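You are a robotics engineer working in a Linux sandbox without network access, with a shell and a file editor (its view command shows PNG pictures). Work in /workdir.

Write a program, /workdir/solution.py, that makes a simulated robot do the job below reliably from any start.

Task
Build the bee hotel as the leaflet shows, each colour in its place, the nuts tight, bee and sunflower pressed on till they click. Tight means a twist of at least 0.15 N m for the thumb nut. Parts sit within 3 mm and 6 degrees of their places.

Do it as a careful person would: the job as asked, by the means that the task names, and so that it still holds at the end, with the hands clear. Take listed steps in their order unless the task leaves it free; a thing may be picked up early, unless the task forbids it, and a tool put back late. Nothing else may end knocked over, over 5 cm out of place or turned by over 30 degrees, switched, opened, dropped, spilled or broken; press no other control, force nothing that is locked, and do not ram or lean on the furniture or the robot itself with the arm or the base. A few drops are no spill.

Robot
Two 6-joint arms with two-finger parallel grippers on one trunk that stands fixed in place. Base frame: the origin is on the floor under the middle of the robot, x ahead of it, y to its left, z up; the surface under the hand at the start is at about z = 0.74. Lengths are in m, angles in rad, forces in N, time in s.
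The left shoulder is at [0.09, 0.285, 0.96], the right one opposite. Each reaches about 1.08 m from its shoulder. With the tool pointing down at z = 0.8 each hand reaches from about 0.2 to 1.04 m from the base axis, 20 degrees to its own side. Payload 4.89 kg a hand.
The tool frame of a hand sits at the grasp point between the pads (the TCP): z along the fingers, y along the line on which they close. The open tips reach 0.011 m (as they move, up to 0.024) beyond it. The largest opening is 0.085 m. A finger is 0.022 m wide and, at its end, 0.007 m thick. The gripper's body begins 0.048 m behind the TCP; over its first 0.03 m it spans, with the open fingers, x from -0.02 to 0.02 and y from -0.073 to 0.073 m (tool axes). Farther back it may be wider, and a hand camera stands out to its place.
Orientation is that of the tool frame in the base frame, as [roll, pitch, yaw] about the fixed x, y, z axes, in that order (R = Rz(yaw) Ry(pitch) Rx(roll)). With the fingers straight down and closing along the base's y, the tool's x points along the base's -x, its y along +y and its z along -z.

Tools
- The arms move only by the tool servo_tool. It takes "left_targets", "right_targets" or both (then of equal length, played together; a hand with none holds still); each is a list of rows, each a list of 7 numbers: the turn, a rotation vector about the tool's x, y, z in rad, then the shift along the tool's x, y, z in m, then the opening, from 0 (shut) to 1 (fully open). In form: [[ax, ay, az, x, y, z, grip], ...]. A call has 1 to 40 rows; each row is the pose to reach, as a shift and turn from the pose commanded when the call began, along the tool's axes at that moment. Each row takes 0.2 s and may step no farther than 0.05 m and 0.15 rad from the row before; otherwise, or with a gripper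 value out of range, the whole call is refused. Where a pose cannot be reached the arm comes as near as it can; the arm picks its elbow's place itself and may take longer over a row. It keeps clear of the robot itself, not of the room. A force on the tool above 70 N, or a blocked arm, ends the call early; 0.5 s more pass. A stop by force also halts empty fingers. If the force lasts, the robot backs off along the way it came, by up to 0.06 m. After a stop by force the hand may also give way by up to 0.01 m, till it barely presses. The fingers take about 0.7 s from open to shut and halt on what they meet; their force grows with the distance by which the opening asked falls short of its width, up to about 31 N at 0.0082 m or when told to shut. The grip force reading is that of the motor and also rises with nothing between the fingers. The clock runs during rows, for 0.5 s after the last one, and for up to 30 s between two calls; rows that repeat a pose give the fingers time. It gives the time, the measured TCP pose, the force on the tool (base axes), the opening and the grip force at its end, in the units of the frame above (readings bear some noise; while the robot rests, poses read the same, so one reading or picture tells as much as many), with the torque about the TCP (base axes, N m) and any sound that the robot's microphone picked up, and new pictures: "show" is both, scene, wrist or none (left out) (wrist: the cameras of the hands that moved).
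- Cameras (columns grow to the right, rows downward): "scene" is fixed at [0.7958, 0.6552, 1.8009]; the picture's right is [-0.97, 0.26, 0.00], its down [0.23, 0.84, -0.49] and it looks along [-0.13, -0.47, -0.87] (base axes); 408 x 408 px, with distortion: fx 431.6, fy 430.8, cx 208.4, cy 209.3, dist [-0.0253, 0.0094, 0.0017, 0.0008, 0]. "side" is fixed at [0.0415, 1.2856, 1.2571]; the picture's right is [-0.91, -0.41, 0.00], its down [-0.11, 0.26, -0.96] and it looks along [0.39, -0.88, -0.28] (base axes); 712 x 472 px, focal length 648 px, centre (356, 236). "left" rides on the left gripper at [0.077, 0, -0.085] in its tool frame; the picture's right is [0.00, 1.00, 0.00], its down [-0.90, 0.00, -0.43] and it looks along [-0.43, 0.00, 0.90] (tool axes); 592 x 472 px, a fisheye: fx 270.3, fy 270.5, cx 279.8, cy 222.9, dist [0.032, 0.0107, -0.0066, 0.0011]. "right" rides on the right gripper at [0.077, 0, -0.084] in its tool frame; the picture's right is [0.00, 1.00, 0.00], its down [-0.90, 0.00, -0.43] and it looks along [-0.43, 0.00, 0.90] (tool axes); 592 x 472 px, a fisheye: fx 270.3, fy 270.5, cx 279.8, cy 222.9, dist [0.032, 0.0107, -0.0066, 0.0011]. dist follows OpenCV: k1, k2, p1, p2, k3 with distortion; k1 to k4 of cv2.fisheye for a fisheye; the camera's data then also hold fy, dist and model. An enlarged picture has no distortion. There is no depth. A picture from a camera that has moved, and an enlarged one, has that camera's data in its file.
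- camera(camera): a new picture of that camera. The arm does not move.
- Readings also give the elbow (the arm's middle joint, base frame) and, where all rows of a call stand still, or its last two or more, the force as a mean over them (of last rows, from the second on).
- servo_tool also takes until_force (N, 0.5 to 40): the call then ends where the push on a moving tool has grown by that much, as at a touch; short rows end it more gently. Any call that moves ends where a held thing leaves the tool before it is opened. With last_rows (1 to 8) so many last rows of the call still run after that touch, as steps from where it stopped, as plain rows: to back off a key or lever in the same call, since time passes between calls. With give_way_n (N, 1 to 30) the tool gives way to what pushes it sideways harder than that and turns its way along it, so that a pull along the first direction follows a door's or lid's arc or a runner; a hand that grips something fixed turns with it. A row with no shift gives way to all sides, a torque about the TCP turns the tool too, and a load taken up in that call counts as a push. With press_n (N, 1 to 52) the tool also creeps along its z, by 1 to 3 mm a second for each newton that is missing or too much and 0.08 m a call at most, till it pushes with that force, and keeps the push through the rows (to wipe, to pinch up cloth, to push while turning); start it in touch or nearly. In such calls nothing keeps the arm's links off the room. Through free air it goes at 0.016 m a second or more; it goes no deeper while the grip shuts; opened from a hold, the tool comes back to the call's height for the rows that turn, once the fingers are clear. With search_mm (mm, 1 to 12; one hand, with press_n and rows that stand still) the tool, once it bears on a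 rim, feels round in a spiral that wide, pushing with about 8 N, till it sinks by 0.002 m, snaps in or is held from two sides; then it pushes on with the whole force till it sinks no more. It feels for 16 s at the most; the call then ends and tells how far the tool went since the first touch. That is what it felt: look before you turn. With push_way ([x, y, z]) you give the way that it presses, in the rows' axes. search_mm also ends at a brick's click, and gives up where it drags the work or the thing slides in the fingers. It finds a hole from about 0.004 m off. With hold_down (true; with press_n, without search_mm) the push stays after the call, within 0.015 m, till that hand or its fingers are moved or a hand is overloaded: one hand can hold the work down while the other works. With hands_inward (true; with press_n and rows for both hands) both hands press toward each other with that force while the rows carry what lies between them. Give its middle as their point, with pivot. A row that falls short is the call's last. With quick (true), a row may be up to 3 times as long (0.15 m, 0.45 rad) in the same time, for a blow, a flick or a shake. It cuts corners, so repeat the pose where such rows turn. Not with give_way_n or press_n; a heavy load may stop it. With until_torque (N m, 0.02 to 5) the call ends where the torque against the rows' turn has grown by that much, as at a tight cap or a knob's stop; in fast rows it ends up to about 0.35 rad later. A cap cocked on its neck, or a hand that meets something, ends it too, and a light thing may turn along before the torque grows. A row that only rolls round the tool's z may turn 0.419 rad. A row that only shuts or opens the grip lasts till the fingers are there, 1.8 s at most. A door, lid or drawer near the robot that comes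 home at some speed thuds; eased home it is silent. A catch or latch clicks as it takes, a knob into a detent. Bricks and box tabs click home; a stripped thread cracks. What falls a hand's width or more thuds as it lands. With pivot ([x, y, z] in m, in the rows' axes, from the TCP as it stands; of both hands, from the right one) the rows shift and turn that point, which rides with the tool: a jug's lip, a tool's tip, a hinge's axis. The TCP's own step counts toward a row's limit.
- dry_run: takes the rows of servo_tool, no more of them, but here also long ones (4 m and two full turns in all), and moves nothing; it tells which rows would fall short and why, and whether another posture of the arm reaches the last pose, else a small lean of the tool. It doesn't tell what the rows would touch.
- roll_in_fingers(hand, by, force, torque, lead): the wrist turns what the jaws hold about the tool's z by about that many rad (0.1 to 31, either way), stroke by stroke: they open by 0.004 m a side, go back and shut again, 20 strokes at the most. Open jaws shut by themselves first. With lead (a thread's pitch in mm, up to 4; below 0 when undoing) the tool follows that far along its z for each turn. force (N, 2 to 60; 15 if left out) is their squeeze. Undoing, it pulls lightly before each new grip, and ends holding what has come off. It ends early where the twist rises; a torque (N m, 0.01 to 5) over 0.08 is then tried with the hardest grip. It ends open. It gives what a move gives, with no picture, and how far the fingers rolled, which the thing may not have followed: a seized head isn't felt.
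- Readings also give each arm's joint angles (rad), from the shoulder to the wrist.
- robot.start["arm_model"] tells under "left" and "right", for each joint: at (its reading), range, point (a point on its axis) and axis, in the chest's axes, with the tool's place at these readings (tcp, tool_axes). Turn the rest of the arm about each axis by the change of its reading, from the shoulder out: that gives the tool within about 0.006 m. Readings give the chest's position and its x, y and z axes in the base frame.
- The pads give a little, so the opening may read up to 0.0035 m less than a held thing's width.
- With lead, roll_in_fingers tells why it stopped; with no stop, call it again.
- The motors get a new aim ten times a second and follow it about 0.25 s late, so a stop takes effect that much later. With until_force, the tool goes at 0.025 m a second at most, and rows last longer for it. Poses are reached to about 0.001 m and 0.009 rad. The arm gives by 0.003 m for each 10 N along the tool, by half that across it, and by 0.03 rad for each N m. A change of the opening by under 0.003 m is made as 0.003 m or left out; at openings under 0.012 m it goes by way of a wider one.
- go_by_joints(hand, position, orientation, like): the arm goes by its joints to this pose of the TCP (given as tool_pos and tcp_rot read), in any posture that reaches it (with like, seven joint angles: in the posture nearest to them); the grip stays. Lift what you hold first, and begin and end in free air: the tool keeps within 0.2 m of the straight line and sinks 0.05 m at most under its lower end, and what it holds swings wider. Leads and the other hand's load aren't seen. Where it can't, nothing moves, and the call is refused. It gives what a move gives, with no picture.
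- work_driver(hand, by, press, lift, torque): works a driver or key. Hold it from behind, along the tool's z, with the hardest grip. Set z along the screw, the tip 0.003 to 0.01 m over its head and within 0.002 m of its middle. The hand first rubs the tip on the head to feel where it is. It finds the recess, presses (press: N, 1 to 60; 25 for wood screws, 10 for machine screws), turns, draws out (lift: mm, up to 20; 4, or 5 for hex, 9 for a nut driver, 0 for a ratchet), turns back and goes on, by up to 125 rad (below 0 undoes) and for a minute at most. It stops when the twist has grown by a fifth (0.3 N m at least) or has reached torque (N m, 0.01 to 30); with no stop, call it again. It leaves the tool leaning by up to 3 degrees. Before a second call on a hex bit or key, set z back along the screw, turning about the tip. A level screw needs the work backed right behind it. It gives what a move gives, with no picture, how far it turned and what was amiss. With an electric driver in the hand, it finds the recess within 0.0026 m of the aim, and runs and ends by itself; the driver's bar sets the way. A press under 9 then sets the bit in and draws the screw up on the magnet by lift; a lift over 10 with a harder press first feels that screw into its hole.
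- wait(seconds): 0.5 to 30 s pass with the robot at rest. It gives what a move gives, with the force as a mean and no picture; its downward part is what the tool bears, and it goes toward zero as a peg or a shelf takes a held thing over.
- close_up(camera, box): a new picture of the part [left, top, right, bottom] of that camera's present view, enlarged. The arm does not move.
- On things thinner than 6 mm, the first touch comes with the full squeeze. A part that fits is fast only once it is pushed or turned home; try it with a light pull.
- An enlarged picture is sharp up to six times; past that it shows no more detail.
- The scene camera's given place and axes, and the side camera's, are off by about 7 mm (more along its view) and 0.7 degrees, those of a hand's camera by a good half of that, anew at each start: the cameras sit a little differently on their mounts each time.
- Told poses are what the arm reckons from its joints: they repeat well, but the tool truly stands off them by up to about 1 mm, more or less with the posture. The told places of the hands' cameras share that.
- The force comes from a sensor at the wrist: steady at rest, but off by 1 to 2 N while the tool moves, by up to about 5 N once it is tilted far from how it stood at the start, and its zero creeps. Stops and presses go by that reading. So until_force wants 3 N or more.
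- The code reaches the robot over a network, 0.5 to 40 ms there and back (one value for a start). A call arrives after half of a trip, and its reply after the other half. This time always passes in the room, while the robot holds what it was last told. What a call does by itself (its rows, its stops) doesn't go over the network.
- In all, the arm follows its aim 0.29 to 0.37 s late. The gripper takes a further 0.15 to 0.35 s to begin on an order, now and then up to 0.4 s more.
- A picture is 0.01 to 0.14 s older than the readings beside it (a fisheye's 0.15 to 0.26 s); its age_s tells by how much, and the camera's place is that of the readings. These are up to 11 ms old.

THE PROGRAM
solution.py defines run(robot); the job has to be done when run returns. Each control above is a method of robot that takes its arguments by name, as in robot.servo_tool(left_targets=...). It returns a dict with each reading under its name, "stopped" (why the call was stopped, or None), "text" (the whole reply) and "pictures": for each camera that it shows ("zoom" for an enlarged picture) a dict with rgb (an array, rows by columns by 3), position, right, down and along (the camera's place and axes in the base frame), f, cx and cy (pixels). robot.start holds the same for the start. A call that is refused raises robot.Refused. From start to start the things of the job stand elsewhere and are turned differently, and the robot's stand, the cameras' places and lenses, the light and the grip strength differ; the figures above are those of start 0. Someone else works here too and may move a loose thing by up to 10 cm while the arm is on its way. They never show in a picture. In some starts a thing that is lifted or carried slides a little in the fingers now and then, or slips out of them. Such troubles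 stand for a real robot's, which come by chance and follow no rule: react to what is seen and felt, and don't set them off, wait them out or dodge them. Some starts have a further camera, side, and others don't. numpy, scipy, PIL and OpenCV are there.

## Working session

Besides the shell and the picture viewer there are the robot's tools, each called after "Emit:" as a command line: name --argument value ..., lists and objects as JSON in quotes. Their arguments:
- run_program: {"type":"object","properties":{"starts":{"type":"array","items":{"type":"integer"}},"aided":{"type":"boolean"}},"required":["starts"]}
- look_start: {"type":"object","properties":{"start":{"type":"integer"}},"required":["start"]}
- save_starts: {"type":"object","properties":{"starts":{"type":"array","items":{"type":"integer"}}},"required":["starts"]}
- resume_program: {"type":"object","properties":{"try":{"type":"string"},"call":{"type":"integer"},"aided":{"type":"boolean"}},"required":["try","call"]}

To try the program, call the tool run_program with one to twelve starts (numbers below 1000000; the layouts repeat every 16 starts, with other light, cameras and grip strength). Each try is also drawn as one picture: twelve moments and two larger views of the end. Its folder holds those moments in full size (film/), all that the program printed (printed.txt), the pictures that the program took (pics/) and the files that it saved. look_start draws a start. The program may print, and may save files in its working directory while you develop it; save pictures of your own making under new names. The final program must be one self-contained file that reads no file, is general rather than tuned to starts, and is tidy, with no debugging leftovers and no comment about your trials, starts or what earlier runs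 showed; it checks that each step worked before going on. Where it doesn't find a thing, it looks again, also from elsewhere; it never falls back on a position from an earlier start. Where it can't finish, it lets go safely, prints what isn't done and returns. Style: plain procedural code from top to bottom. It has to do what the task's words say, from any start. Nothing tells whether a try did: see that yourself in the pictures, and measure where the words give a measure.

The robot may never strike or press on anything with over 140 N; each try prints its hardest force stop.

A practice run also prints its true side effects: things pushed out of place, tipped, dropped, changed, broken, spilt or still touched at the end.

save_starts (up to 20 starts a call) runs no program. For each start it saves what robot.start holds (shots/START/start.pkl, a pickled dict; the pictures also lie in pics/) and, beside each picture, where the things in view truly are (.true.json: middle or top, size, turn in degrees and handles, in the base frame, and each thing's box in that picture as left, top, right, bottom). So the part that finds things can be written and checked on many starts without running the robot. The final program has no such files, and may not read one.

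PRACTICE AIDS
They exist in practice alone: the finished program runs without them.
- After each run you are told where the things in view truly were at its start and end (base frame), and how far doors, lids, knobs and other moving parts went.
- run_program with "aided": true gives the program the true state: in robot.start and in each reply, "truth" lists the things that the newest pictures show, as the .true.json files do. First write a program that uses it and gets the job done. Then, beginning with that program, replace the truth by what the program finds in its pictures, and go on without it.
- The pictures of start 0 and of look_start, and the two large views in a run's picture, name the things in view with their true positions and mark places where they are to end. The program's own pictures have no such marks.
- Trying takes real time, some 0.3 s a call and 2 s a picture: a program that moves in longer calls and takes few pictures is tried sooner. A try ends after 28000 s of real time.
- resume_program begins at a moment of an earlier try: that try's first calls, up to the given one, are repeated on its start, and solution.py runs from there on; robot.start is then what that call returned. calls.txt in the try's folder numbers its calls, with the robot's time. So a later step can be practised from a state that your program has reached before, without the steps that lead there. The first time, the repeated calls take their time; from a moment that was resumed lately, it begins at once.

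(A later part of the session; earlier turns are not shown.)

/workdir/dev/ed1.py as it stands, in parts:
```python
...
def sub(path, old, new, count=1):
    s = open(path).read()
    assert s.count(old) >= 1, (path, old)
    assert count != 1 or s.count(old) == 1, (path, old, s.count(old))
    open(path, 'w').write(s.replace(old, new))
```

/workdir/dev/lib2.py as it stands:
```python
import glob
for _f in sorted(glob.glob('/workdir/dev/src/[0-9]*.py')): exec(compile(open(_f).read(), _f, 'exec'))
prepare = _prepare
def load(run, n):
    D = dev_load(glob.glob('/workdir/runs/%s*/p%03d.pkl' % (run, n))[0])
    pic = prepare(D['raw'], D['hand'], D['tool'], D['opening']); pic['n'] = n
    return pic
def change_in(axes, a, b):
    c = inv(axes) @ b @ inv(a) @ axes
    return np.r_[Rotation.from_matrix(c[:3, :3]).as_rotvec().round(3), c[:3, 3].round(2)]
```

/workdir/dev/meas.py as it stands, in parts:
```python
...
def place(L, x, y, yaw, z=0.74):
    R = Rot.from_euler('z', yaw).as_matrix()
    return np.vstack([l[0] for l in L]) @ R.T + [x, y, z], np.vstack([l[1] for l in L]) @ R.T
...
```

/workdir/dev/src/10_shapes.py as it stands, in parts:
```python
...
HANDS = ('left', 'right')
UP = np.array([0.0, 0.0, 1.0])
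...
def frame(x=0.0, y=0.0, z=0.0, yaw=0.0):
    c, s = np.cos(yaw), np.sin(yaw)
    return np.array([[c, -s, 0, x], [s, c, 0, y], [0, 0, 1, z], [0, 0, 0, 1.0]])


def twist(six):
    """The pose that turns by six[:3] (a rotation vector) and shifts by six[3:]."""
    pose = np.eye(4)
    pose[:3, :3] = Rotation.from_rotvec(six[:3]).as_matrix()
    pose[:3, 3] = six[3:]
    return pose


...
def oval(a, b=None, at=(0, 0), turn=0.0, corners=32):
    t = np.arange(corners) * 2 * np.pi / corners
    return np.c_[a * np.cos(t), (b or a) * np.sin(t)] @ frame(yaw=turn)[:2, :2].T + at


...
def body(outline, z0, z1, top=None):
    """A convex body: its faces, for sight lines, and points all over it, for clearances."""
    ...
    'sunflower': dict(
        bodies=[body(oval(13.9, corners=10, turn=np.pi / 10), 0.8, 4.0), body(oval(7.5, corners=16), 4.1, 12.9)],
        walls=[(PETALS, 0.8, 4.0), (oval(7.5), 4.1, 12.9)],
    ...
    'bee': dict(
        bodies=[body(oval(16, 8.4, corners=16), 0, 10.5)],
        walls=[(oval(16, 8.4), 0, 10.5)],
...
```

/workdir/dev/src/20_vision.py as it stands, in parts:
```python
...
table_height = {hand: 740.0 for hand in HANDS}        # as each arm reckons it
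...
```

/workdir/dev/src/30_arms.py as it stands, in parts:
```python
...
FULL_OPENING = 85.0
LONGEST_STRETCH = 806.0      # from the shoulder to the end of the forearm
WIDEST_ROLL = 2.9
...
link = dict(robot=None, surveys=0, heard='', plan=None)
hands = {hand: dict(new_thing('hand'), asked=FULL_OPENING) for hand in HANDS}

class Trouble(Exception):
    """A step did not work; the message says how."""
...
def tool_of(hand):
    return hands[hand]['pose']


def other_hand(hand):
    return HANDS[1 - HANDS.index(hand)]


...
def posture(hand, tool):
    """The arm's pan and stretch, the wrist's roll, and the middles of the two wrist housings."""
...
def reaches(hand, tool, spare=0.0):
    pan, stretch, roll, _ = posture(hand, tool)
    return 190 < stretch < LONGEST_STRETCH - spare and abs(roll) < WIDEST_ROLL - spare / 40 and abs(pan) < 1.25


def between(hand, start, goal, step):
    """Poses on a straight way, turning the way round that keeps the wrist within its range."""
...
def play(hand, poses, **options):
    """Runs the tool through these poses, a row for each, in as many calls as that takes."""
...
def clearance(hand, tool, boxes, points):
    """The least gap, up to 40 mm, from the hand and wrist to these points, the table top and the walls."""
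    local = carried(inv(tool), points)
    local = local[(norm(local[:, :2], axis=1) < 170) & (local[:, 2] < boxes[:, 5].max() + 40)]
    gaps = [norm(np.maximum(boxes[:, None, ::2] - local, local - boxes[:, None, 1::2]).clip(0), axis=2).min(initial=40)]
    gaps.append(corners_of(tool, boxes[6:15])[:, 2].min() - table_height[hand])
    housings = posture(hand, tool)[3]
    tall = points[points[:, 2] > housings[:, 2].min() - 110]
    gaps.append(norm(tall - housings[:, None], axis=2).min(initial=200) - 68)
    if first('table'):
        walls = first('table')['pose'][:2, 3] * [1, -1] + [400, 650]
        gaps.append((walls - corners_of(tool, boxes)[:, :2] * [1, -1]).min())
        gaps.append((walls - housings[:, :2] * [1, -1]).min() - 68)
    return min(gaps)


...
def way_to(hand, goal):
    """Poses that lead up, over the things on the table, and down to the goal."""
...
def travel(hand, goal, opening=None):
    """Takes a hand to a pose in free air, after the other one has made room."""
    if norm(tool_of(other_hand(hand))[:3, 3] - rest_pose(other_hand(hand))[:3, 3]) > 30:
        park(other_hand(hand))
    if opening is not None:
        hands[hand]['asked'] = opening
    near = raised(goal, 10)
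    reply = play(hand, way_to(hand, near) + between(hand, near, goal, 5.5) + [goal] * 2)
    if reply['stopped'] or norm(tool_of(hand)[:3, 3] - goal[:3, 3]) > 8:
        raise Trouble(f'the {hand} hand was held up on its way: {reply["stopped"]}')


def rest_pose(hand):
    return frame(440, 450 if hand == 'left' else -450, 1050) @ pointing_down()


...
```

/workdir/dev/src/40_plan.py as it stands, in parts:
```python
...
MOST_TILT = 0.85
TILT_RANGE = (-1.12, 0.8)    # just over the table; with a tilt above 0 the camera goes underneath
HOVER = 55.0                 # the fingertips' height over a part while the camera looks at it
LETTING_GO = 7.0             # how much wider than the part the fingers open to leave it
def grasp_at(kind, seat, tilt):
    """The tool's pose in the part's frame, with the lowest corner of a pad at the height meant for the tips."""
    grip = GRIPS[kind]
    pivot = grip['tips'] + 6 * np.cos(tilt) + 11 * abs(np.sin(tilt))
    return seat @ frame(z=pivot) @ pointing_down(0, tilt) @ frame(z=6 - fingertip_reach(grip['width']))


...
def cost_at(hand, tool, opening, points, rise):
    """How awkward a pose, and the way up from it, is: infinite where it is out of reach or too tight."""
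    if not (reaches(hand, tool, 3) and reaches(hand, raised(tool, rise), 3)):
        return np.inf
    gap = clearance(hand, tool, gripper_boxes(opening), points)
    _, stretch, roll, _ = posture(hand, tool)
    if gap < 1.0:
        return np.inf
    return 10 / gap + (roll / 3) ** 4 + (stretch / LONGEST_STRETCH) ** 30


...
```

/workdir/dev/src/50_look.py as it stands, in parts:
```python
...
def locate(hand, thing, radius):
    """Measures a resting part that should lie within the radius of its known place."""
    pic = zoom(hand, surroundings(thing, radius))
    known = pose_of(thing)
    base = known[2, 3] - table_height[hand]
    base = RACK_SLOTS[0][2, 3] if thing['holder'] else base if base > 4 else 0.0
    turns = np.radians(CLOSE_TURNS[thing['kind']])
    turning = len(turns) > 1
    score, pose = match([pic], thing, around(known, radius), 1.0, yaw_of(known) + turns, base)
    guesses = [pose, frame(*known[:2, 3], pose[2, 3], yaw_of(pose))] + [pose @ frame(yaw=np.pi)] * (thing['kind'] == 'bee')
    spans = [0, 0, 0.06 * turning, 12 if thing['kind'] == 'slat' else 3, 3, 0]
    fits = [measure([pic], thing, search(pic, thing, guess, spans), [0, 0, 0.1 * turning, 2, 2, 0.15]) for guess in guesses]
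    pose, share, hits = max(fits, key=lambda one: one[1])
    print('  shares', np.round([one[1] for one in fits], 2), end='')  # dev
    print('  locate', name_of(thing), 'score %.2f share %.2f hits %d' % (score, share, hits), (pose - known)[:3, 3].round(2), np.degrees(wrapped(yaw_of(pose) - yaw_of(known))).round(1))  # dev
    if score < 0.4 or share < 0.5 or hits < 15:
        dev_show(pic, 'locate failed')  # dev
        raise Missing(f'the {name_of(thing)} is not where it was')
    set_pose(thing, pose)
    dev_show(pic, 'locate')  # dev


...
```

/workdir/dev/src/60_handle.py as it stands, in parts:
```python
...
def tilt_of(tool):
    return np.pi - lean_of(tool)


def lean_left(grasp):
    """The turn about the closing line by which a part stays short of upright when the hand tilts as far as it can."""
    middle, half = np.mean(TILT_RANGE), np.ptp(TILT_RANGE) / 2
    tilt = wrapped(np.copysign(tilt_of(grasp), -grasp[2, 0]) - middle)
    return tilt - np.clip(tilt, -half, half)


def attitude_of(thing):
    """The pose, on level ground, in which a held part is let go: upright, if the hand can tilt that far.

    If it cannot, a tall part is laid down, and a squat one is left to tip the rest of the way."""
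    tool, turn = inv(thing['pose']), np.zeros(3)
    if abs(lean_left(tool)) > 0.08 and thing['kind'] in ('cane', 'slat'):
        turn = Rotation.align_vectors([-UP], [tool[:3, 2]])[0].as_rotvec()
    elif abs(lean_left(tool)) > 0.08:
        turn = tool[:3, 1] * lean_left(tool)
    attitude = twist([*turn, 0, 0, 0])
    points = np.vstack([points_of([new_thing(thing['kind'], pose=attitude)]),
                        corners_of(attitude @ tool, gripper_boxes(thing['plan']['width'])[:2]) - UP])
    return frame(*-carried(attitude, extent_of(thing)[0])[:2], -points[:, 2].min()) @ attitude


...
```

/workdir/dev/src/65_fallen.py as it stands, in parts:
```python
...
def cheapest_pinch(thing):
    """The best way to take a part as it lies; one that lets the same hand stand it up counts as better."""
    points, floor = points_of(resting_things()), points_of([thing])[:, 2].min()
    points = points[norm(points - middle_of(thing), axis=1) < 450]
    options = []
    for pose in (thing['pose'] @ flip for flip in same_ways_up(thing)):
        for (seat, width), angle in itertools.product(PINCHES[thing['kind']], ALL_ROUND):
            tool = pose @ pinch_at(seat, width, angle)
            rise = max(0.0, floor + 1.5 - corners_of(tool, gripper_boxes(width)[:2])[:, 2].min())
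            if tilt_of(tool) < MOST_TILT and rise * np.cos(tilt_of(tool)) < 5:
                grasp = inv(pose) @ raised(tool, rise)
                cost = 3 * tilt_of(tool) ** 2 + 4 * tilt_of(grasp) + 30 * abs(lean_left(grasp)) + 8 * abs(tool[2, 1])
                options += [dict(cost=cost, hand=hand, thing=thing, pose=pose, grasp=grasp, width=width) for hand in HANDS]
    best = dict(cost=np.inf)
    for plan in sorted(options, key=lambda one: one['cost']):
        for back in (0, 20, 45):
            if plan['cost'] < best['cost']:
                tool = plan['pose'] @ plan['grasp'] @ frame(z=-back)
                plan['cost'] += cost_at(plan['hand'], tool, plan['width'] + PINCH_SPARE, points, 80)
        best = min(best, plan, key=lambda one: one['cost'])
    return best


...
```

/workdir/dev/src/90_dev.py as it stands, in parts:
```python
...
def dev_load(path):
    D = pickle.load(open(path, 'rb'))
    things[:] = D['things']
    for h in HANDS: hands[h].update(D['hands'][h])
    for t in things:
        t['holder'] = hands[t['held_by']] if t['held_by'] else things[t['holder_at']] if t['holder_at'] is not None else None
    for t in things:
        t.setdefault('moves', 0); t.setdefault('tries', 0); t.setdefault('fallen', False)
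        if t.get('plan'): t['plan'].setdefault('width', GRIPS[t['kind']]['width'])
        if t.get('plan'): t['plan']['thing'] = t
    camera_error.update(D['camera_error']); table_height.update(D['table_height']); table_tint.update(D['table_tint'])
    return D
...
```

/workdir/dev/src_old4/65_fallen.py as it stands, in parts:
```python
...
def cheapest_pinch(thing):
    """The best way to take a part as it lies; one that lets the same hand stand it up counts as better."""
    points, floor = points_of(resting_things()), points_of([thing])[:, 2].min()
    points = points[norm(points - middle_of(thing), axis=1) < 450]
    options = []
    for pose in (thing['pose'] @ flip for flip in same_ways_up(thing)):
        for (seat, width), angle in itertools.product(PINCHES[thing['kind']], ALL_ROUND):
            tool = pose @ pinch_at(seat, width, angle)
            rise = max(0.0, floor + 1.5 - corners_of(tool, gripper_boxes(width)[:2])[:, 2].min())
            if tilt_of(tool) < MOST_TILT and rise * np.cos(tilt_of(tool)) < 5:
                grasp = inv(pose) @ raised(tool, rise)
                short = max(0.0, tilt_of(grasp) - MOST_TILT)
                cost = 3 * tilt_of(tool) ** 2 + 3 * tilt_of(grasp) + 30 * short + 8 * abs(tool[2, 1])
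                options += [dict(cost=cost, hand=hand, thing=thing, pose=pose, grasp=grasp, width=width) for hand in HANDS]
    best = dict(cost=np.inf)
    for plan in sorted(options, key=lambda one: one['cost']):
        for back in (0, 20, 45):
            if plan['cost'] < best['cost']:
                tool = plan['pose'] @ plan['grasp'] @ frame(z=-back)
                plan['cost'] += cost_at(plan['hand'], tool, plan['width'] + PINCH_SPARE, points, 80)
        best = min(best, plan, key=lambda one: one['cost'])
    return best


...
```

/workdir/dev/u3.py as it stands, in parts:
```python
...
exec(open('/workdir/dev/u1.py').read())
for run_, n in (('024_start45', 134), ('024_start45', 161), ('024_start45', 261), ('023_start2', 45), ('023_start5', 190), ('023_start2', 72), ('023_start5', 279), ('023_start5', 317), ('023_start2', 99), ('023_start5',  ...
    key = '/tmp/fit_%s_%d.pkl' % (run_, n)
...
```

View /workdir/pics/c6_a.png

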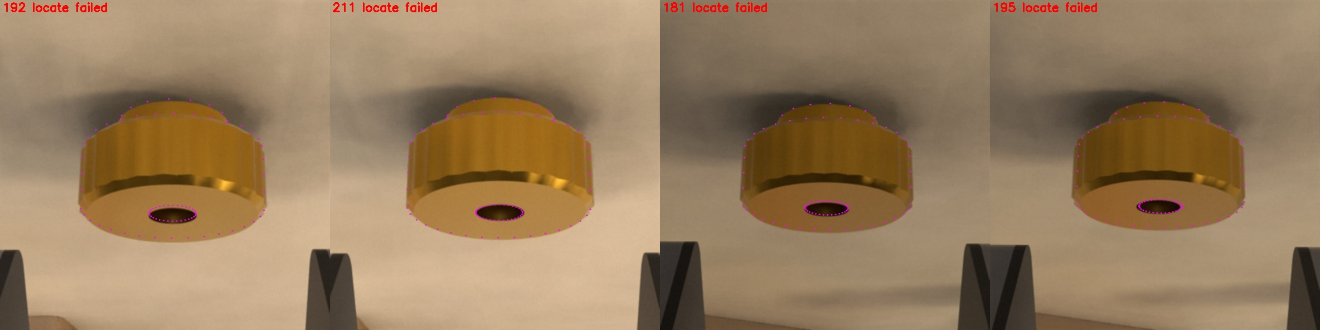

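```bash
cd /workdir/dev; cat > /tmp/e.py <<'E'
exec(open('/workdir/dev/ed1.py').read())
P='/workdir/dev/src/30_arms.py'
sub(P,'''    pan, stretch, roll, _ = posture(hand, tool)
    return 190 < stretch < LONGEST_STRETCH - spare and abs(roll) < WIDEST_ROLL - spare / 40 and abs(pan) < 1.25
''','''    """Whether the arm takes this pose well within its ranges, clear of the trunk and of the other hand's resting place.

    The tool must not point far to the arm's side, since two axes of the wrist line up there."""
    pan, stretch, roll, housings = posture(hand, tool)
    sideways = tool[1, 2] * np.cos(pan) - tool[0, 2] * np.sin(pan)
    from_trunk = norm((housings[0] - hands[hand]['shoulder'])[::2])
    from_other = norm(tool[:2, 3] - 242 * tool[:2, 2] - rest_pose(other_hand(hand))[:2, 3])
    return (190 < stretch < LONGEST_STRETCH - spare and abs(roll) < WIDEST_ROLL - spare / 40 and abs(pan) < 1.25
            and abs(sideways) < 0.73 - spare / 200 and from_trunk > 195 + 2 * spare and from_other > 130 + 2 * spare)
''')
sub(P,'''    tall = points[''','''    gaps.append(housings[:, 2].min() - table_height[hand] - 90)
    tall = points[''')
sub(P,"asked=FULL_OPENING) for","asked=FULL_OPENING, not_reached=[]) for")
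sub(P,'''    reply = play(hand, way_to(hand, near) + between(hand, near, goal, 5.5) + [goal] * 2)
    if reply['stopped'] or norm(tool_of(hand)[:3, 3] - goal[:3, 3]) > 8:
        raise Trouble(f'the {hand} hand was held up on its way: {reply["stopped"]}')
''','''    hands[hand]['not_reached'].append(goal)
    stopped = play(hand, way_to(hand, near) + between(hand, near, goal, 5.5) + [goal] * 2)['stopped']
    arrived = not stopped and norm(tool_of(hand)[:3, 3] - goal[:3, 3]) < 8
    if arrived or stopped and 'held thing' in stopped:
        hands[hand]['not_reached'].pop()
    if not arrived:
        raise Trouble(f'the {hand} hand was held up on its way: {stopped or "it fell short"}')
''')
P='/workdir/dev/src/40_plan.py'
sub(P,"TILT_RANGE = (-1.12, 0.8)    # just over the table; with a tilt above 0 the camera goes underneath\n","")
sub(P,"seat @ frame(z=pivot)","seat @ frame(4 * tilt, 0, pivot)")
sub(P,'''    return 10 / gap + (roll / 3) ** 4 + (stretch / LONGEST_STRETCH) ** 30''','''    failures = sum(norm(pose[:2, 3] - tool[:2, 3]) < 45 and norm(pose[:3, :3] - tool[:3, :3]) < 0.5
                   for pose in hands[hand]['not_reached'])
    return 10 / gap + (roll / 3) ** 4 + (stretch / LONGEST_STRETCH) ** 30 + 5 * failures''')
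P='/workdir/dev/src/60_handle.py'
s=open(P).read()
a=s.index('def lean_left('); b=s.index('    attitude = twist([*turn, 0, 0, 0])')
s=s[:a]+'''def attitude_of(thing):
    """The pose, on level ground, in which a held part is let go: upright, if the hand can tilt that far.

    If it cannot, a tall part is laid down, and a squat one is left to tip the rest of the way."""
    tool, turn = inv(thing['pose']), np.zeros(3)
    if tilt_of(tool) > MOST_TILT + 0.05 and thing['kind'] in ('cane', 'slat'):
        turn = Rotation.align_vectors([-UP], [tool[:3, 2]])[0].as_rotvec()
    elif tilt_of(tool) > MOST_TILT + 0.05:
        turn = tool[:3, 1] * np.copysign(tilt_of(tool) - MOST_TILT + 0.03, -tool[2, 0])
'''+s[b:]
open(P,'w').write(s)
P='/workdir/dev/src/65_fallen.py'
sub(P,"""                cost = 3 * tilt_of(tool) ** 2 + 4 * tilt_of(grasp) + 30 * abs(lean_left(grasp)) + 8 * abs(tool[2, 1])
""","""                short = max(0.0, tilt_of(grasp) - MOST_TILT)
                cost = 3 * tilt_of(tool) ** 2 + 3 * tilt_of(grasp) + 30 * short + 8 * abs(tool[2, 1])
""")
P='/workdir/dev/src/50_look.py'
sub(P,"if score < 0.4 or share < 0.5 or hits < 15:","if share < (0.5 if score > 0.4 else 0.85) or hits < 15:")
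P='/workdir/dev/src/10_shapes.py'
sub(P,"""        bodies=[body(oval(13.9, corners=10, turn=np.pi / 10), 0.8, 4.0), body(oval(7.5, corners=16), 4.1, 12.9)],""",
"""        bodies=[body(oval(13.9, corners=10, turn=np.pi / 10), 0.8, 4.0), body(oval(7.5, corners=16), 4.1, 12.9),
                body(oval(6.5, corners=8), 13, 15.3, oval(4.5, corners=8))],""")
sub(P,"""        bodies=[body(oval(16, 8.4, corners=16), 0, 10.5)],""","""        bodies=[body(oval(16, 8.4, corners=16), 0, 10.5), body(oval(14, 7, corners=8), 10.5, 14.3, oval(8, 4, corners=8))],""")
P='/workdir/dev/src/90_dev.py'
sub(P,"    for h in HANDS: hands[h].update(D['hands'][h])","    for h in HANDS: hands[h].update(D['hands'][h])")
E
python3 /tmp/e.py; rm /tmp/fit_*; sed -i "s/('024_start45', 161), //; s/('023_start5', 45), ('024_start46', 134)/('025_start0', 172), ('025_start2', 86), ('025_start2', 154), ('025_start5', 79), ('025_start7', 142), ('025_start7', 154), ('025_start7', 180), ('022_start9', 45), ('022_start15', 112), ('022_start15', 79), ('022_start11', 84)/" u3.py; python3 u3.py | cut -c5-175; cat reg.py | head -30; cat t3.py | head -40
```

```text
start45 134 nut share 0.90 lean 3.13: right w 26 cost 56.6 tilt 0.79 axis z -0.01 cam up 0 after 2.36 release lean 1.54 drop 1.3, spots 35 best 0.4; middle in pad [ 5.4  0
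start45 261 nut share 0.93 lean 2.59: right w 26 cost 40.0 tilt 0.76 axis z -0.04 cam up 1 after 1.83 release lean 1.01 drop 0.7, spots 39 best 1.2; middle in pad [-0.8  0
start2 45 nut share 0.95 lean 1.56: right w 26 cost 7.0 tilt 0.78 axis z 0.00 cam up 0 after 0.79 release lean 0.00 drop 4.7, spots 29 best 0.4; middle in pad [-0.6 -0.  -
start5 190 nut share 0.91 lean 1.59: right w 26 cost 7.8 tilt 0.81 axis z -0.09 cam up 1 after 0.79 release lean 0.00 drop 4.8, spots 30 best 0.8; middle in pad [-0.6  0.3
start2 72 sunflower share 0.91 lean 2.40: right w 37 cost 30.2 tilt 0.83 axis z 0.00 cam up 1 after 1.57 release lean 0.75 drop 2.9, spots 25 best 1.3; middle in pad [-6.5
start5 279 sunflower share 0.88 lean 2.42: right w 37 cost 39.1 tilt 0.60 axis z 0.10 cam up 1 after 1.83 release lean 1.01 drop 0.3, spots 25 best 1.3; middle in pad [-6.
start5 317 sunflower share 0.91 lean 3.14: left w 37 cost 55.8 tilt 0.78 axis z -0.00 cam up 0 after 2.36 release lean 1.54 drop 0.0, spots 25 best 0.4; middle in pad [ 4.
start2 99 bee share 0.91 lean 3.12: right w 32 cost 56.8 tilt 0.79 axis z -0.02 cam up 0 after 2.36 release lean 1.54 drop 5.4, spots 55 best 0.4; middle in pad [ 5.2  0.1
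start5 118 bee share 0.95 lean 2.38: left w 18 cost 69.1 tilt 0.52 axis z -0.49 cam up 1 after 2.62 release lean 1.80 drop 0.0, spots 36 best 0.3; middle in pad [-0.2  2.4
start5 361 bee share 0.77 lean 1.63: left w 32 cost 30.2 tilt 0.17 axis z -0.15 cam up 0 after 1.57 release lean 0.75 drop 1.4, spots 31 best 0.4; middle in pad [ 1.4  0.6
start0 172 bee share 0.94 lean 3.14: right w 32 cost 57.3 tilt 0.78 axis z -0.00 cam up 1 after 2.36 release lean 1.54 drop 5.4, spots 15 best 1.3; middle in pad [-5.  0. 
start2 86 sunflower share 0.94 lean 3.14: right w 37 cost 55.8 tilt 0.78 axis z 0.00 cam up 0 after 2.36 release lean 1.54 drop 0.0, spots 56 best 0.4; middle in pad [ 4.9
start2 154 bee share 0.81 lean 1.59: right w 32 cost 30.3 tilt 0.17 axis z -0.17 cam up 1 after 1.57 release lean 0.75 drop 1.3, spots 42 best 1.3; middle in pad [-1.2  0.
start5 79 bee share 0.76 lean 1.49: right w 32 cost 21.7 tilt 0.23 axis z 0.15 cam up 1 after 1.31 release lean 0.49 drop 2.1, spots 24 best 1.3; middle in pad [-1.9 -0.7 
start7 142 bee share 0.90 lean 3.13: right w 18 cost 56.8 tilt 0.78 axis z -0.01 cam up 0 after 2.36 release lean 1.54 drop 0.0, spots 51 best 0.3; middle in pad [ 5.1  0.
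start7 154 bee share 0.92 lean 1.58: right w 32 cost 30.2 tilt 0.15 axis z -0.14 cam up 0 after 1.57 release lean 0.75 drop 1.5, spots 53 best 0.4; middle in pad [ 1.2  0.
start7 180 nut share 0.86 lean 3.13: left w 26 cost 56.6 tilt 0.79 axis z 0.00 cam up 0 after 2.36 release lean 1.54 drop 1.3, spots 39 best 0.5; middle in pad [ 5.3 -0.  
start9 45 cane share 0.83 lean 1.57: left w 24 cost 7.7 tilt 0.79 axis z -0.04 cam up 1 after 0.79 release lean 0.00 drop 0.0, spots 30 best 0.3; middle in pad [6.8 0.1 4.
start15 112 cane share 0.79 lean 1.56: left w 24 cost 8.3 tilt 0.78 axis z -0.11 cam up 1 after 0.79 release lean 0.00 drop 0.0, spots 52 best 0.3; middle in pad [6.4 0.4 
start15 79 slat share 0.93 lean 1.83: right w 66 cost 40.7 tilt 0.30 axis z 0.26 cam up 0 after 1.57 release lean 1.57 drop 0.0, spots 64 best 0.3; middle in pad [-19.4  -
start11 84 slat share 0.82 lean 1.77: right w 66 cost 31.9 tilt 0.24 axis z -0.20 cam up 0 after 1.57 release lean 1.57 drop 0.0, spots 65 best 0.3; middle in pad [20.   0
import sys, re, time
exec(open('/workdir/dev/lib2.py').read())
print = builtins.print
dev_show = lambda *a: None
mode, pat, kinds = sys.argv[1], sys.argv[2], sys.argv[3]
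for f in sorted(glob.glob('/workdir/runs/%s*/printed.txt' % pat) + glob.glob('/workdir/runs/%s*/log.txt' % pat)):
    run_ = f.split('/')[-2]; L = open(f).read().split('\n'); kind = None
    for i, l in enumerate(L):
        if l.startswith('pick'): kind = re.search('cane|slat|rim|nut|sunflower|bee|board', l).group(0)
        if (' ' + mode + ' ') in l and 'share' in l and '(v' in L[i + 1] and re.match(kinds, kind):
            n = int(re.search(r'v(\d+)', L[i + 1]).group(1)); pic = load(run_ + '/', n) if False else None
            D = dev_load('/workdir/runs/%s/p%03d.pkl' % (run_, n)); pic = prepare(D['raw'], D['hand'], D['tool'], D['opening'])
            zoom = lambda *a: pic
            tip = carried(D['tool'], np.array([0, 0, 50.]))
            cands = [t for t in things if t['kind'] == kind and not t['done']]
            if mode == 'fitted': cands = [t for t in cands if t['holder'] is first('board')]
            thing = min(cands, key=lambda t: norm(pose_of(t)[:2, 3] - tip[:2]))
            print(run_[4:], n, end=' '); t0 = time.process_time()
            try:
                if mode == 'locate': locate(D['hand'], thing, 12 if '(v' not in L[i - 1] else 4)
                elif mode == 'fitted': height_over_place(D['hand'], thing)
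                else: measure_in_hand(D['hand'], thing)
            except Trouble as e: print('   ', e)
            if time.process_time() - t0 > 5: print('     slow %.1f' % (time.process_time() - t0))
exec(open('lib.py').read())
import pickle, sys, time
hands['left']['shoulder']=np.array([60,420,960.]); hands['right']['shoulder']=np.array([60,-420,960.])
for s in map(int, sys.argv[1:]):
    t0=time.time()
    things[:]=pickle.load(open('layout%d.pkl'%s,'rb')); board=first('board'); out=[]
    for t in things: t['moves']=0
    if not within_reach(board['pose']):
        def grasp(plan): out.append('DRAW'); print(plan['hand'], plan['seat'][:2,3], plan['tilt']); return True
        def move(hand, goal, *a, **k):
            board['pose'] = goal @ inv(tool_of(hand)) @ board['pose']; print((goal @ inv(tool_of(hand)))[:2,3]); raise Trouble
        try: draw_board_nearer()
        except Trouble as e: print(e)
    for kind,colour,place in STEPS:
        parts=[t for t in all_like(kind,colour) if t['holder'] is not board]; t=parts[0]
        txt=(colour or kind)[:3]+':'
        try:
            for k in range(3):
                p=plan_for(parts, place); t=p['thing']
                txt+='%s%s(%.0f)'%(p['hand'][0].upper(), '%+.2f'%p['tilt'] if p['tilt'] else '', p['cost'])
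                if p['direct']: break
                t['pose']=free_spots(t)[0]; t['holder']=None; t['moves']+=1; txt+='>'
        except Trouble as e: txt+='FAIL'
        t['holder']=board; t['pose']=place; t['done']=True; out.append(txt)
    print(s,'%.0fs'%(time.time()-t0),' '.join(out), flush=True)
```

```bash
cd /workdir; ls dev dev/src; wc -l dev/src/*; cat dev/build.sh
```

```text
dev:
base.py
build.sh
c1.py
data.py
dg.py
drop.py
e1.py
ed1.py
ih.py
layout0.pkl
layout1.pkl
layout10.pkl
layout11.pkl
layout12.pkl
layout13.pkl
layout14.pkl
layout15.pkl
layout2.pkl
layout3.pkl
layout4.pkl
layout5.pkl
layout6.pkl
layout7.pkl
layout8.pkl
layout9.pkl
lib.py
lib2.py
m1.py
m2.py
m3.py
m4.py
m5.py
m6.py
meas.py
par.pkl
par2.pkl
reg.py
reg2.py
sheet.py
src
src_old1
src_old2
src_old3
src_old4
t1.py
t10.py
t11.py
t12.py
t2.py
t3.py
t4.py
t5.py
t6.py
t7.py
t8.py
t9.py
u1.py
u2.py
u3.py
u4.py
x1.py
x2.py
x3.py
x4.py
x5.py
x6.py
x7.py
x8.py

dev/src:
10_shapes.py
20_vision.py
30_arms.py
40_plan.py
45_leaflet.py
50_look.py
55_stray.py
60_handle.py
65_fallen.py
70_fit.py
80_run.py
90_dev.py
  261 dev/src/10_shapes.py
  332 dev/src/20_vision.py
  204 dev/src/30_arms.py
  130 dev/src/40_plan.py
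   18 dev/src/45_leaflet.py
  214 dev/src/50_look.py
  116 dev/src/55_stray.py
  143 dev/src/60_handle.py
  149 dev/src/65_fallen.py
  198 dev/src/70_fit.py
   80 dev/src/80_run.py
   65 dev/src/90_dev.py
 1910 total
#!/bin/bash
# build.sh [dev [extra.py] | final]
cd /workdir/dev
if [ "$1" = final ]; then cat src/[0-8]*.py | grep -v '# dev$' > ../solution.py
else cat src/[0-9]*.py $2 > ../solution.py; fi
python3 -m py_compile ../solution.py && wc -l ../solution.py; rm -rf ../__pycache__
```

```bash
cd /workdir/dev; cat t3.py; cat lib.py; cat reg.py; cat x8.py
```

```text
exec(open('lib.py').read())
import pickle, sys, time
hands['left']['shoulder']=np.array([60,420,960.]); hands['right']['shoulder']=np.array([60,-420,960.])
for s in map(int, sys.argv[1:]):
    t0=time.time()
    things[:]=pickle.load(open('layout%d.pkl'%s,'rb')); board=first('board'); out=[]
    for t in things: t['moves']=0
    if not within_reach(board['pose']):
        def grasp(plan): out.append('DRAW'); print(plan['hand'], plan['seat'][:2,3], plan['tilt']); return True
        def move(hand, goal, *a, **k):
            board['pose'] = goal @ inv(tool_of(hand)) @ board['pose']; print((goal @ inv(tool_of(hand)))[:2,3]); raise Trouble
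        try: draw_board_nearer()
        except Trouble as e: print(e)
    for kind,colour,place in STEPS:
        parts=[t for t in all_like(kind,colour) if t['holder'] is not board]; t=parts[0]
        txt=(colour or kind)[:3]+':'
        try:
            for k in range(3):
                p=plan_for(parts, place); t=p['thing']
                txt+='%s%s(%.0f)'%(p['hand'][0].upper(), '%+.2f'%p['tilt'] if p['tilt'] else '', p['cost'])
                if p['direct']: break
                t['pose']=free_spots(t)[0]; t['holder']=None; t['moves']+=1; txt+='>'
        except Trouble as e: txt+='FAIL'
        t['holder']=board; t['pose']=place; t['done']=True; out.append(txt)
    print(s,'%.0fs'%(time.time()-t0),' '.join(out), flush=True)
import glob
for _f in sorted(glob.glob('/workdir/dev/src/[0-8]*.py')): exec(compile(open(_f).read(), _f, 'exec'))
def reply_pic(r, hand, key=None):
    T = frame(*np.array(r[hand + '_tool_pos']) * 1000); T[:3, :3] = Rotation.from_euler('xyz', r[hand + '_tcp_rot']).as_matrix()
    return prepare(r['pictures'][key or hand], hand, T, r[hand + '_grip_width'] * 1000)
def overlay(pic, L=None, scale=1):
    im = np.ascontiguousarray((pic['rgb'][..., ::-1] * (0.6 + 0.4 * pic['clear'][..., None])).astype(np.uint8))
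    if scale != 1: im = cv2.resize(im, None, fx=scale, fy=scale)
    for t in (things if L is None else L):
        if t['kind'] == 'table': continue
        P, _ = edges_in_view(pic, t, pose_of(t))
        if len(P):
            for u in project(pic, carried(pose_of(t), P)): cv2.circle(im, tuple(np.round(((u + .5) * scale - .5) * 16).astype(int)), 12, (255, 0, 255), -1, cv2.LINE_AA, 4)
    return im
import sys, re, time
exec(open('/workdir/dev/lib2.py').read())
print = builtins.print
dev_show = lambda *a: None
mode, pat, kinds = sys.argv[1], sys.argv[2], sys.argv[3]
for f in sorted(glob.glob('/workdir/runs/%s*/printed.txt' % pat) + glob.glob('/workdir/runs/%s*/log.txt' % pat)):
    run_ = f.split('/')[-2]; L = open(f).read().split('\n'); kind = None
    for i, l in enumerate(L):
        if l.startswith('pick'): kind = re.search('cane|slat|rim|nut|sunflower|bee|board', l).group(0)
        if (' ' + mode + ' ') in l and 'share' in l and '(v' in L[i + 1] and re.match(kinds, kind):
            n = int(re.search(r'v(\d+)', L[i + 1]).group(1)); pic = load(run_ + '/', n) if False else None
            D = dev_load('/workdir/runs/%s/p%03d.pkl' % (run_, n)); pic = prepare(D['raw'], D['hand'], D['tool'], D['opening'])
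            zoom = lambda *a: pic
            tip = carried(D['tool'], np.array([0, 0, 50.]))
            cands = [t for t in things if t['kind'] == kind and not t['done']]
            if mode == 'fitted': cands = [t for t in cands if t['holder'] is first('board')]
            thing = min(cands, key=lambda t: norm(pose_of(t)[:2, 3] - tip[:2]))
            print(run_[4:], n, end=' '); t0 = time.process_time()
            try:
                if mode == 'locate': locate(D['hand'], thing, 12 if '(v' not in L[i - 1] else 4)
                elif mode == 'fitted': height_over_place(D['hand'], thing)
                else: measure_in_hand(D['hand'], thing)
            except Trouble as e: print('   ', e)
            if time.process_time() - t0 > 5: print('     slow %.1f' % (time.process_time() - t0))
DROP = dict(rng=None, p={}, done=set(), step=None, most=99)
_begin = begin
def begin(robot):
    _begin(robot)
    DROP['rng'] = np.random.default_rng(int(robot.start['pictures']['left']['rgb'].sum()))
def persist(action, *arguments):
    trouble, look_again, surveys = None, False, 0
    for _ in range(10):
        try:
            if trouble:
                look_again |= free_hands()
            if look_again:
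                surveys += 1
                if surveys > DROP.get('surveys', 2): break
                find_parts(survey_pictures())
            trouble, look_again = None, False
            dev_save()
            if action(*arguments):
                return
        except Trouble as new_trouble:
            trouble = new_trouble
            look_again |= isinstance(trouble, Missing)
            print(f'Trouble: {trouble}.')
            dev_save()  # dev
    print('Stopped this step')
    for t in things: t['fallen'] = False
    for t in [t for t in things if lean_of(pose_of(t)) > .3 and t['holder'] is None]: t['done'] = True

def tumble(kind, colour, swing):
    ok = [t for t in all_like(kind, colour) if not t['done'] and not t['fallen']]
    if not ok: return True
    thing = min(ok, key=lambda t: pose_of(t)[0, 3])
    spot = free_spots(thing)[0]
    plan = cheapest_plan(thing, [pose_of(thing)], [-0.7 * np.sign(swing)] if kind not in ('rim', 'slat') else [0])
    if plan['cost'] == np.inf: plan = cheapest_plan(thing, [pose_of(thing)], TILTS)
    if plan['cost'] == np.inf: return True
    if not grasp(plan): return False
    lift(plan); hand = plan['hand']
    goals = [raised(spot, 70 if kind != 'rim' else 125) @ frame(z=15) @ pointing_down(y, swing) for y in ALL_ROUND]
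    goal = min((g for g in goals if reaches(hand, g, 10)), key=lambda g: abs(posture(hand, g)[2]))
    travel(hand, goal); set_opening(hand, plan['width'] + 10)
    forget(thing); print('Trouble: TUMBLED', kind); return True
def recovered():
    if any(t['fallen'] for t in things):
        stand_up_one(); return False
    return True
def run(robot):
    begin(robot); persist(look_round); rng = DROP['rng']; DROP['surveys'] = 2
    for group in ([('nut', None), ('sunflower', None), ('bee', None)], [('sunflower', None), ('bee', None), ('nut', None), ('rim', None)]):
        for kind, colour in group:
            persist(tumble, kind, colour, float(rng.choice([-1, 1]) * rng.uniform(.65, .95)) * (.4 if kind == 'rim' else 1))
            if kind in ('sunflower',) : continue
            find_parts(survey_pictures()); persist(recovered)
    for hand in HANDS: withdraw(hand)
```

```bash
cd /workdir/dev; (timeout 550 python3 t3.py 0 1 2 3 4 5 6 7 > /tmp/t3a.txt 2>&1 &) ; timeout 550 python3 t3.py 8 9 10 11 12 13 14 15 > /tmp/t3b.txt 2>&1; sleep 5; cat /tmp/t3a.txt /tmp/t3b.txt
```

```text
0 12s bro:L(2) bei:L(1) bei:L(1) bei:R(2) gre:L(3) gre:L(3) gre:L(3) yel:R(4) yel:L(4) yel:L(4) whi:R(4) whi:L(4) whi:R(4) rim:R(3) nut:R(2) nut:L(3) nut:L(2) sun:R(2) bee:R(5)
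1 8s bro:L(2) bei:L(2) bei:L(2) bei:L-0.15(3) gre:R(3) gre:L(3) gre:L(3) yel:L(4) yel:R(4) yel:L(4) whi:R(4) whi:R(4) whi:R(4) rim:R(3) nut:R(3) nut:L(2) nut:L+0.30(11)>R(2) sun:R(2) bee:FAIL
2 9s bro:L(2) bei:L(1) bei:R-0.15(3) bei:L(2) gre:L(3) gre:L(3) gre:L+0.45(6) yel:L(4) yel:L(4) yel:L(4) whi:R(4) whi:R(4) whi:R(4) rim:R(3) nut:L(2) nut:L(2) nut:L(3) sun:R(2) bee:L(5)
3 8s bro:L(2) bei:L(1) bei:R(1) bei:L(2) gre:L(3) gre:L(3) gre:L+0.15(4) yel:R(4) yel:L(4) yel:L(4) whi:R(4) whi:R(4) whi:R(4) rim:R(3) nut:R(2) nut:L(2) nut:L(2) sun:R(2) bee:R(5)
4 7s bro:L+0.30(4) bei:R(1) bei:L+0.30(5) bei:L+0.30(6) gre:R(3) gre:L+0.15(4) gre:R+0.15(3) yel:R(4) yel:R(4) yel:R(4) whi:R(4) whi:R(4) whi:R(4) rim:R(3) nut:R(3) nut:L(2) nut:L(9)>R(2) sun:R(2) bee:R-0.15(5)
5 10s bro:L+0.15(3) bei:R(2) bei:R(1) bei:R(1) gre:R(3) gre:L+0.15(3) gre:R+0.30(5) yel:R(4) yel:R(4) yel:R(4) whi:R(4) whi:R(4) whi:R(4) rim:R(3) nut:R(2) nut:R(2) nut:R(3) sun:R(2) bee:R(7)
6 9s bro:L+0.15(3) bei:L(2) bei:L(2) bei:L(2) gre:R(3) gre:L(3) gre:R(3) yel:R(4) yel:R(4) yel:L(4) whi:R(4) whi:R(4) whi:R(4) rim:R(3) nut:R(3) nut:L(2) nut:R+0.15(10)>R(2) sun:R(2) bee:R(5)
8 6s bro:L(2) bei:R(1) bei:L(2) bei:L+0.30(5) gre:L-0.15(5) gre:L(3) gre:L(3) yel:R(5) yel:R(5) yel:L(4) whi:R(4) whi:R(4) whi:R(4) rim:R(3) nut:R(3) nut:L(2) nut:L(3) sun:R(2) bee:R(5)
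9 9s bro:R(2) bei:L(2) bei:L(2) bei:L+0.30(4) gre:R(3) gre:R(3) gre:R(3) yel:R(4) yel:R(4) yel:R(4) whi:R(4) whi:R(4) whi:R(4) rim:R(3) nut:R(2) nut:R(3) nut:L(2) sun:R(2) bee:R(5)
10 8s bro:L(2) bei:L(2) bei:L(2) bei:L(2) gre:L(3) gre:L(3) gre:L(3) yel:L(4) yel:R(4) yel:R(4) whi:R(4) whi:R(4) whi:R(4) rim:R(3) nut:L(3) nut:R+0.15(10)>L(2) nut:L+0.45(13)>R(2) sun:R(3) bee:FAIL
11 8s bro:R(2) bei:R(2) bei:L(2) bei:L+0.15(3) gre:R(3) gre:L+0.30(6) gre:L+0.75(15)>R(3) yel:R(4) yel:L(4) yel:R-0.30(7) whi:R(4) whi:R(4) whi:R(4) rim:R(3) nut:L(2) nut:R(2) nut:L+0.30(11)>R(2) sun:R(2) bee:FAIL
12 7s bro:L+0.15(3) bei:L(2) bei:L(1) bei:L(2) gre:R(3) gre:R(3) gre:L(3) yel:R+0.15(6) yel:L(4) yel:L(4) whi:R(4) whi:R(4) whi:R(4) rim:R(3) nut:L(2) nut:R(2) nut:L(9)>R(2) sun:R(2) bee:FAIL
right [3.76578891e-15 6.15000000e+01] 0.0
draw board [-79.  14.]
[-78.78462024  13.89185421]

13 9s DRAW bro:L(2) bei:L(2) bei:R(1) bei:L+0.15(3) gre:L(3) gre:L+0.15(5) gre:L+0.15(5) yel:R(4) yel:L(4) yel:L(9)>R(4) whi:R(4) whi:R(4) whi:R(4) rim:R(3) nut:R(3) nut:L(9)>R(2) nut:L+0.30(11)>R(3) sun:R(2) bee:FAIL
14 8s bro:L+0.30(4) bei:R(1) bei:R+0.15(3) bei:L+0.15(4) gre:R+0.15(4) gre:R(3) gre:L+0.30(6) yel:R(5) yel:R(4) yel:L(4) whi:R(4) whi:R(4) whi:R(4) rim:R(3) nut:R(3) nut:L(3) nut:L(9)>R(2) sun:R(2) bee:R(5)
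15 9s bro:L+0.15(4) bei:L(2) bei:L(2) bei:L(1) gre:L(3) gre:L(3) gre:L(3) yel:L(4) yel:R(4) yel:R(4) whi:R(4) whi:R(4) whi:R(4) rim:R(3) nut:L(2) nut:L(2) nut:R(3) sun:L(2) bee:R(5)
```

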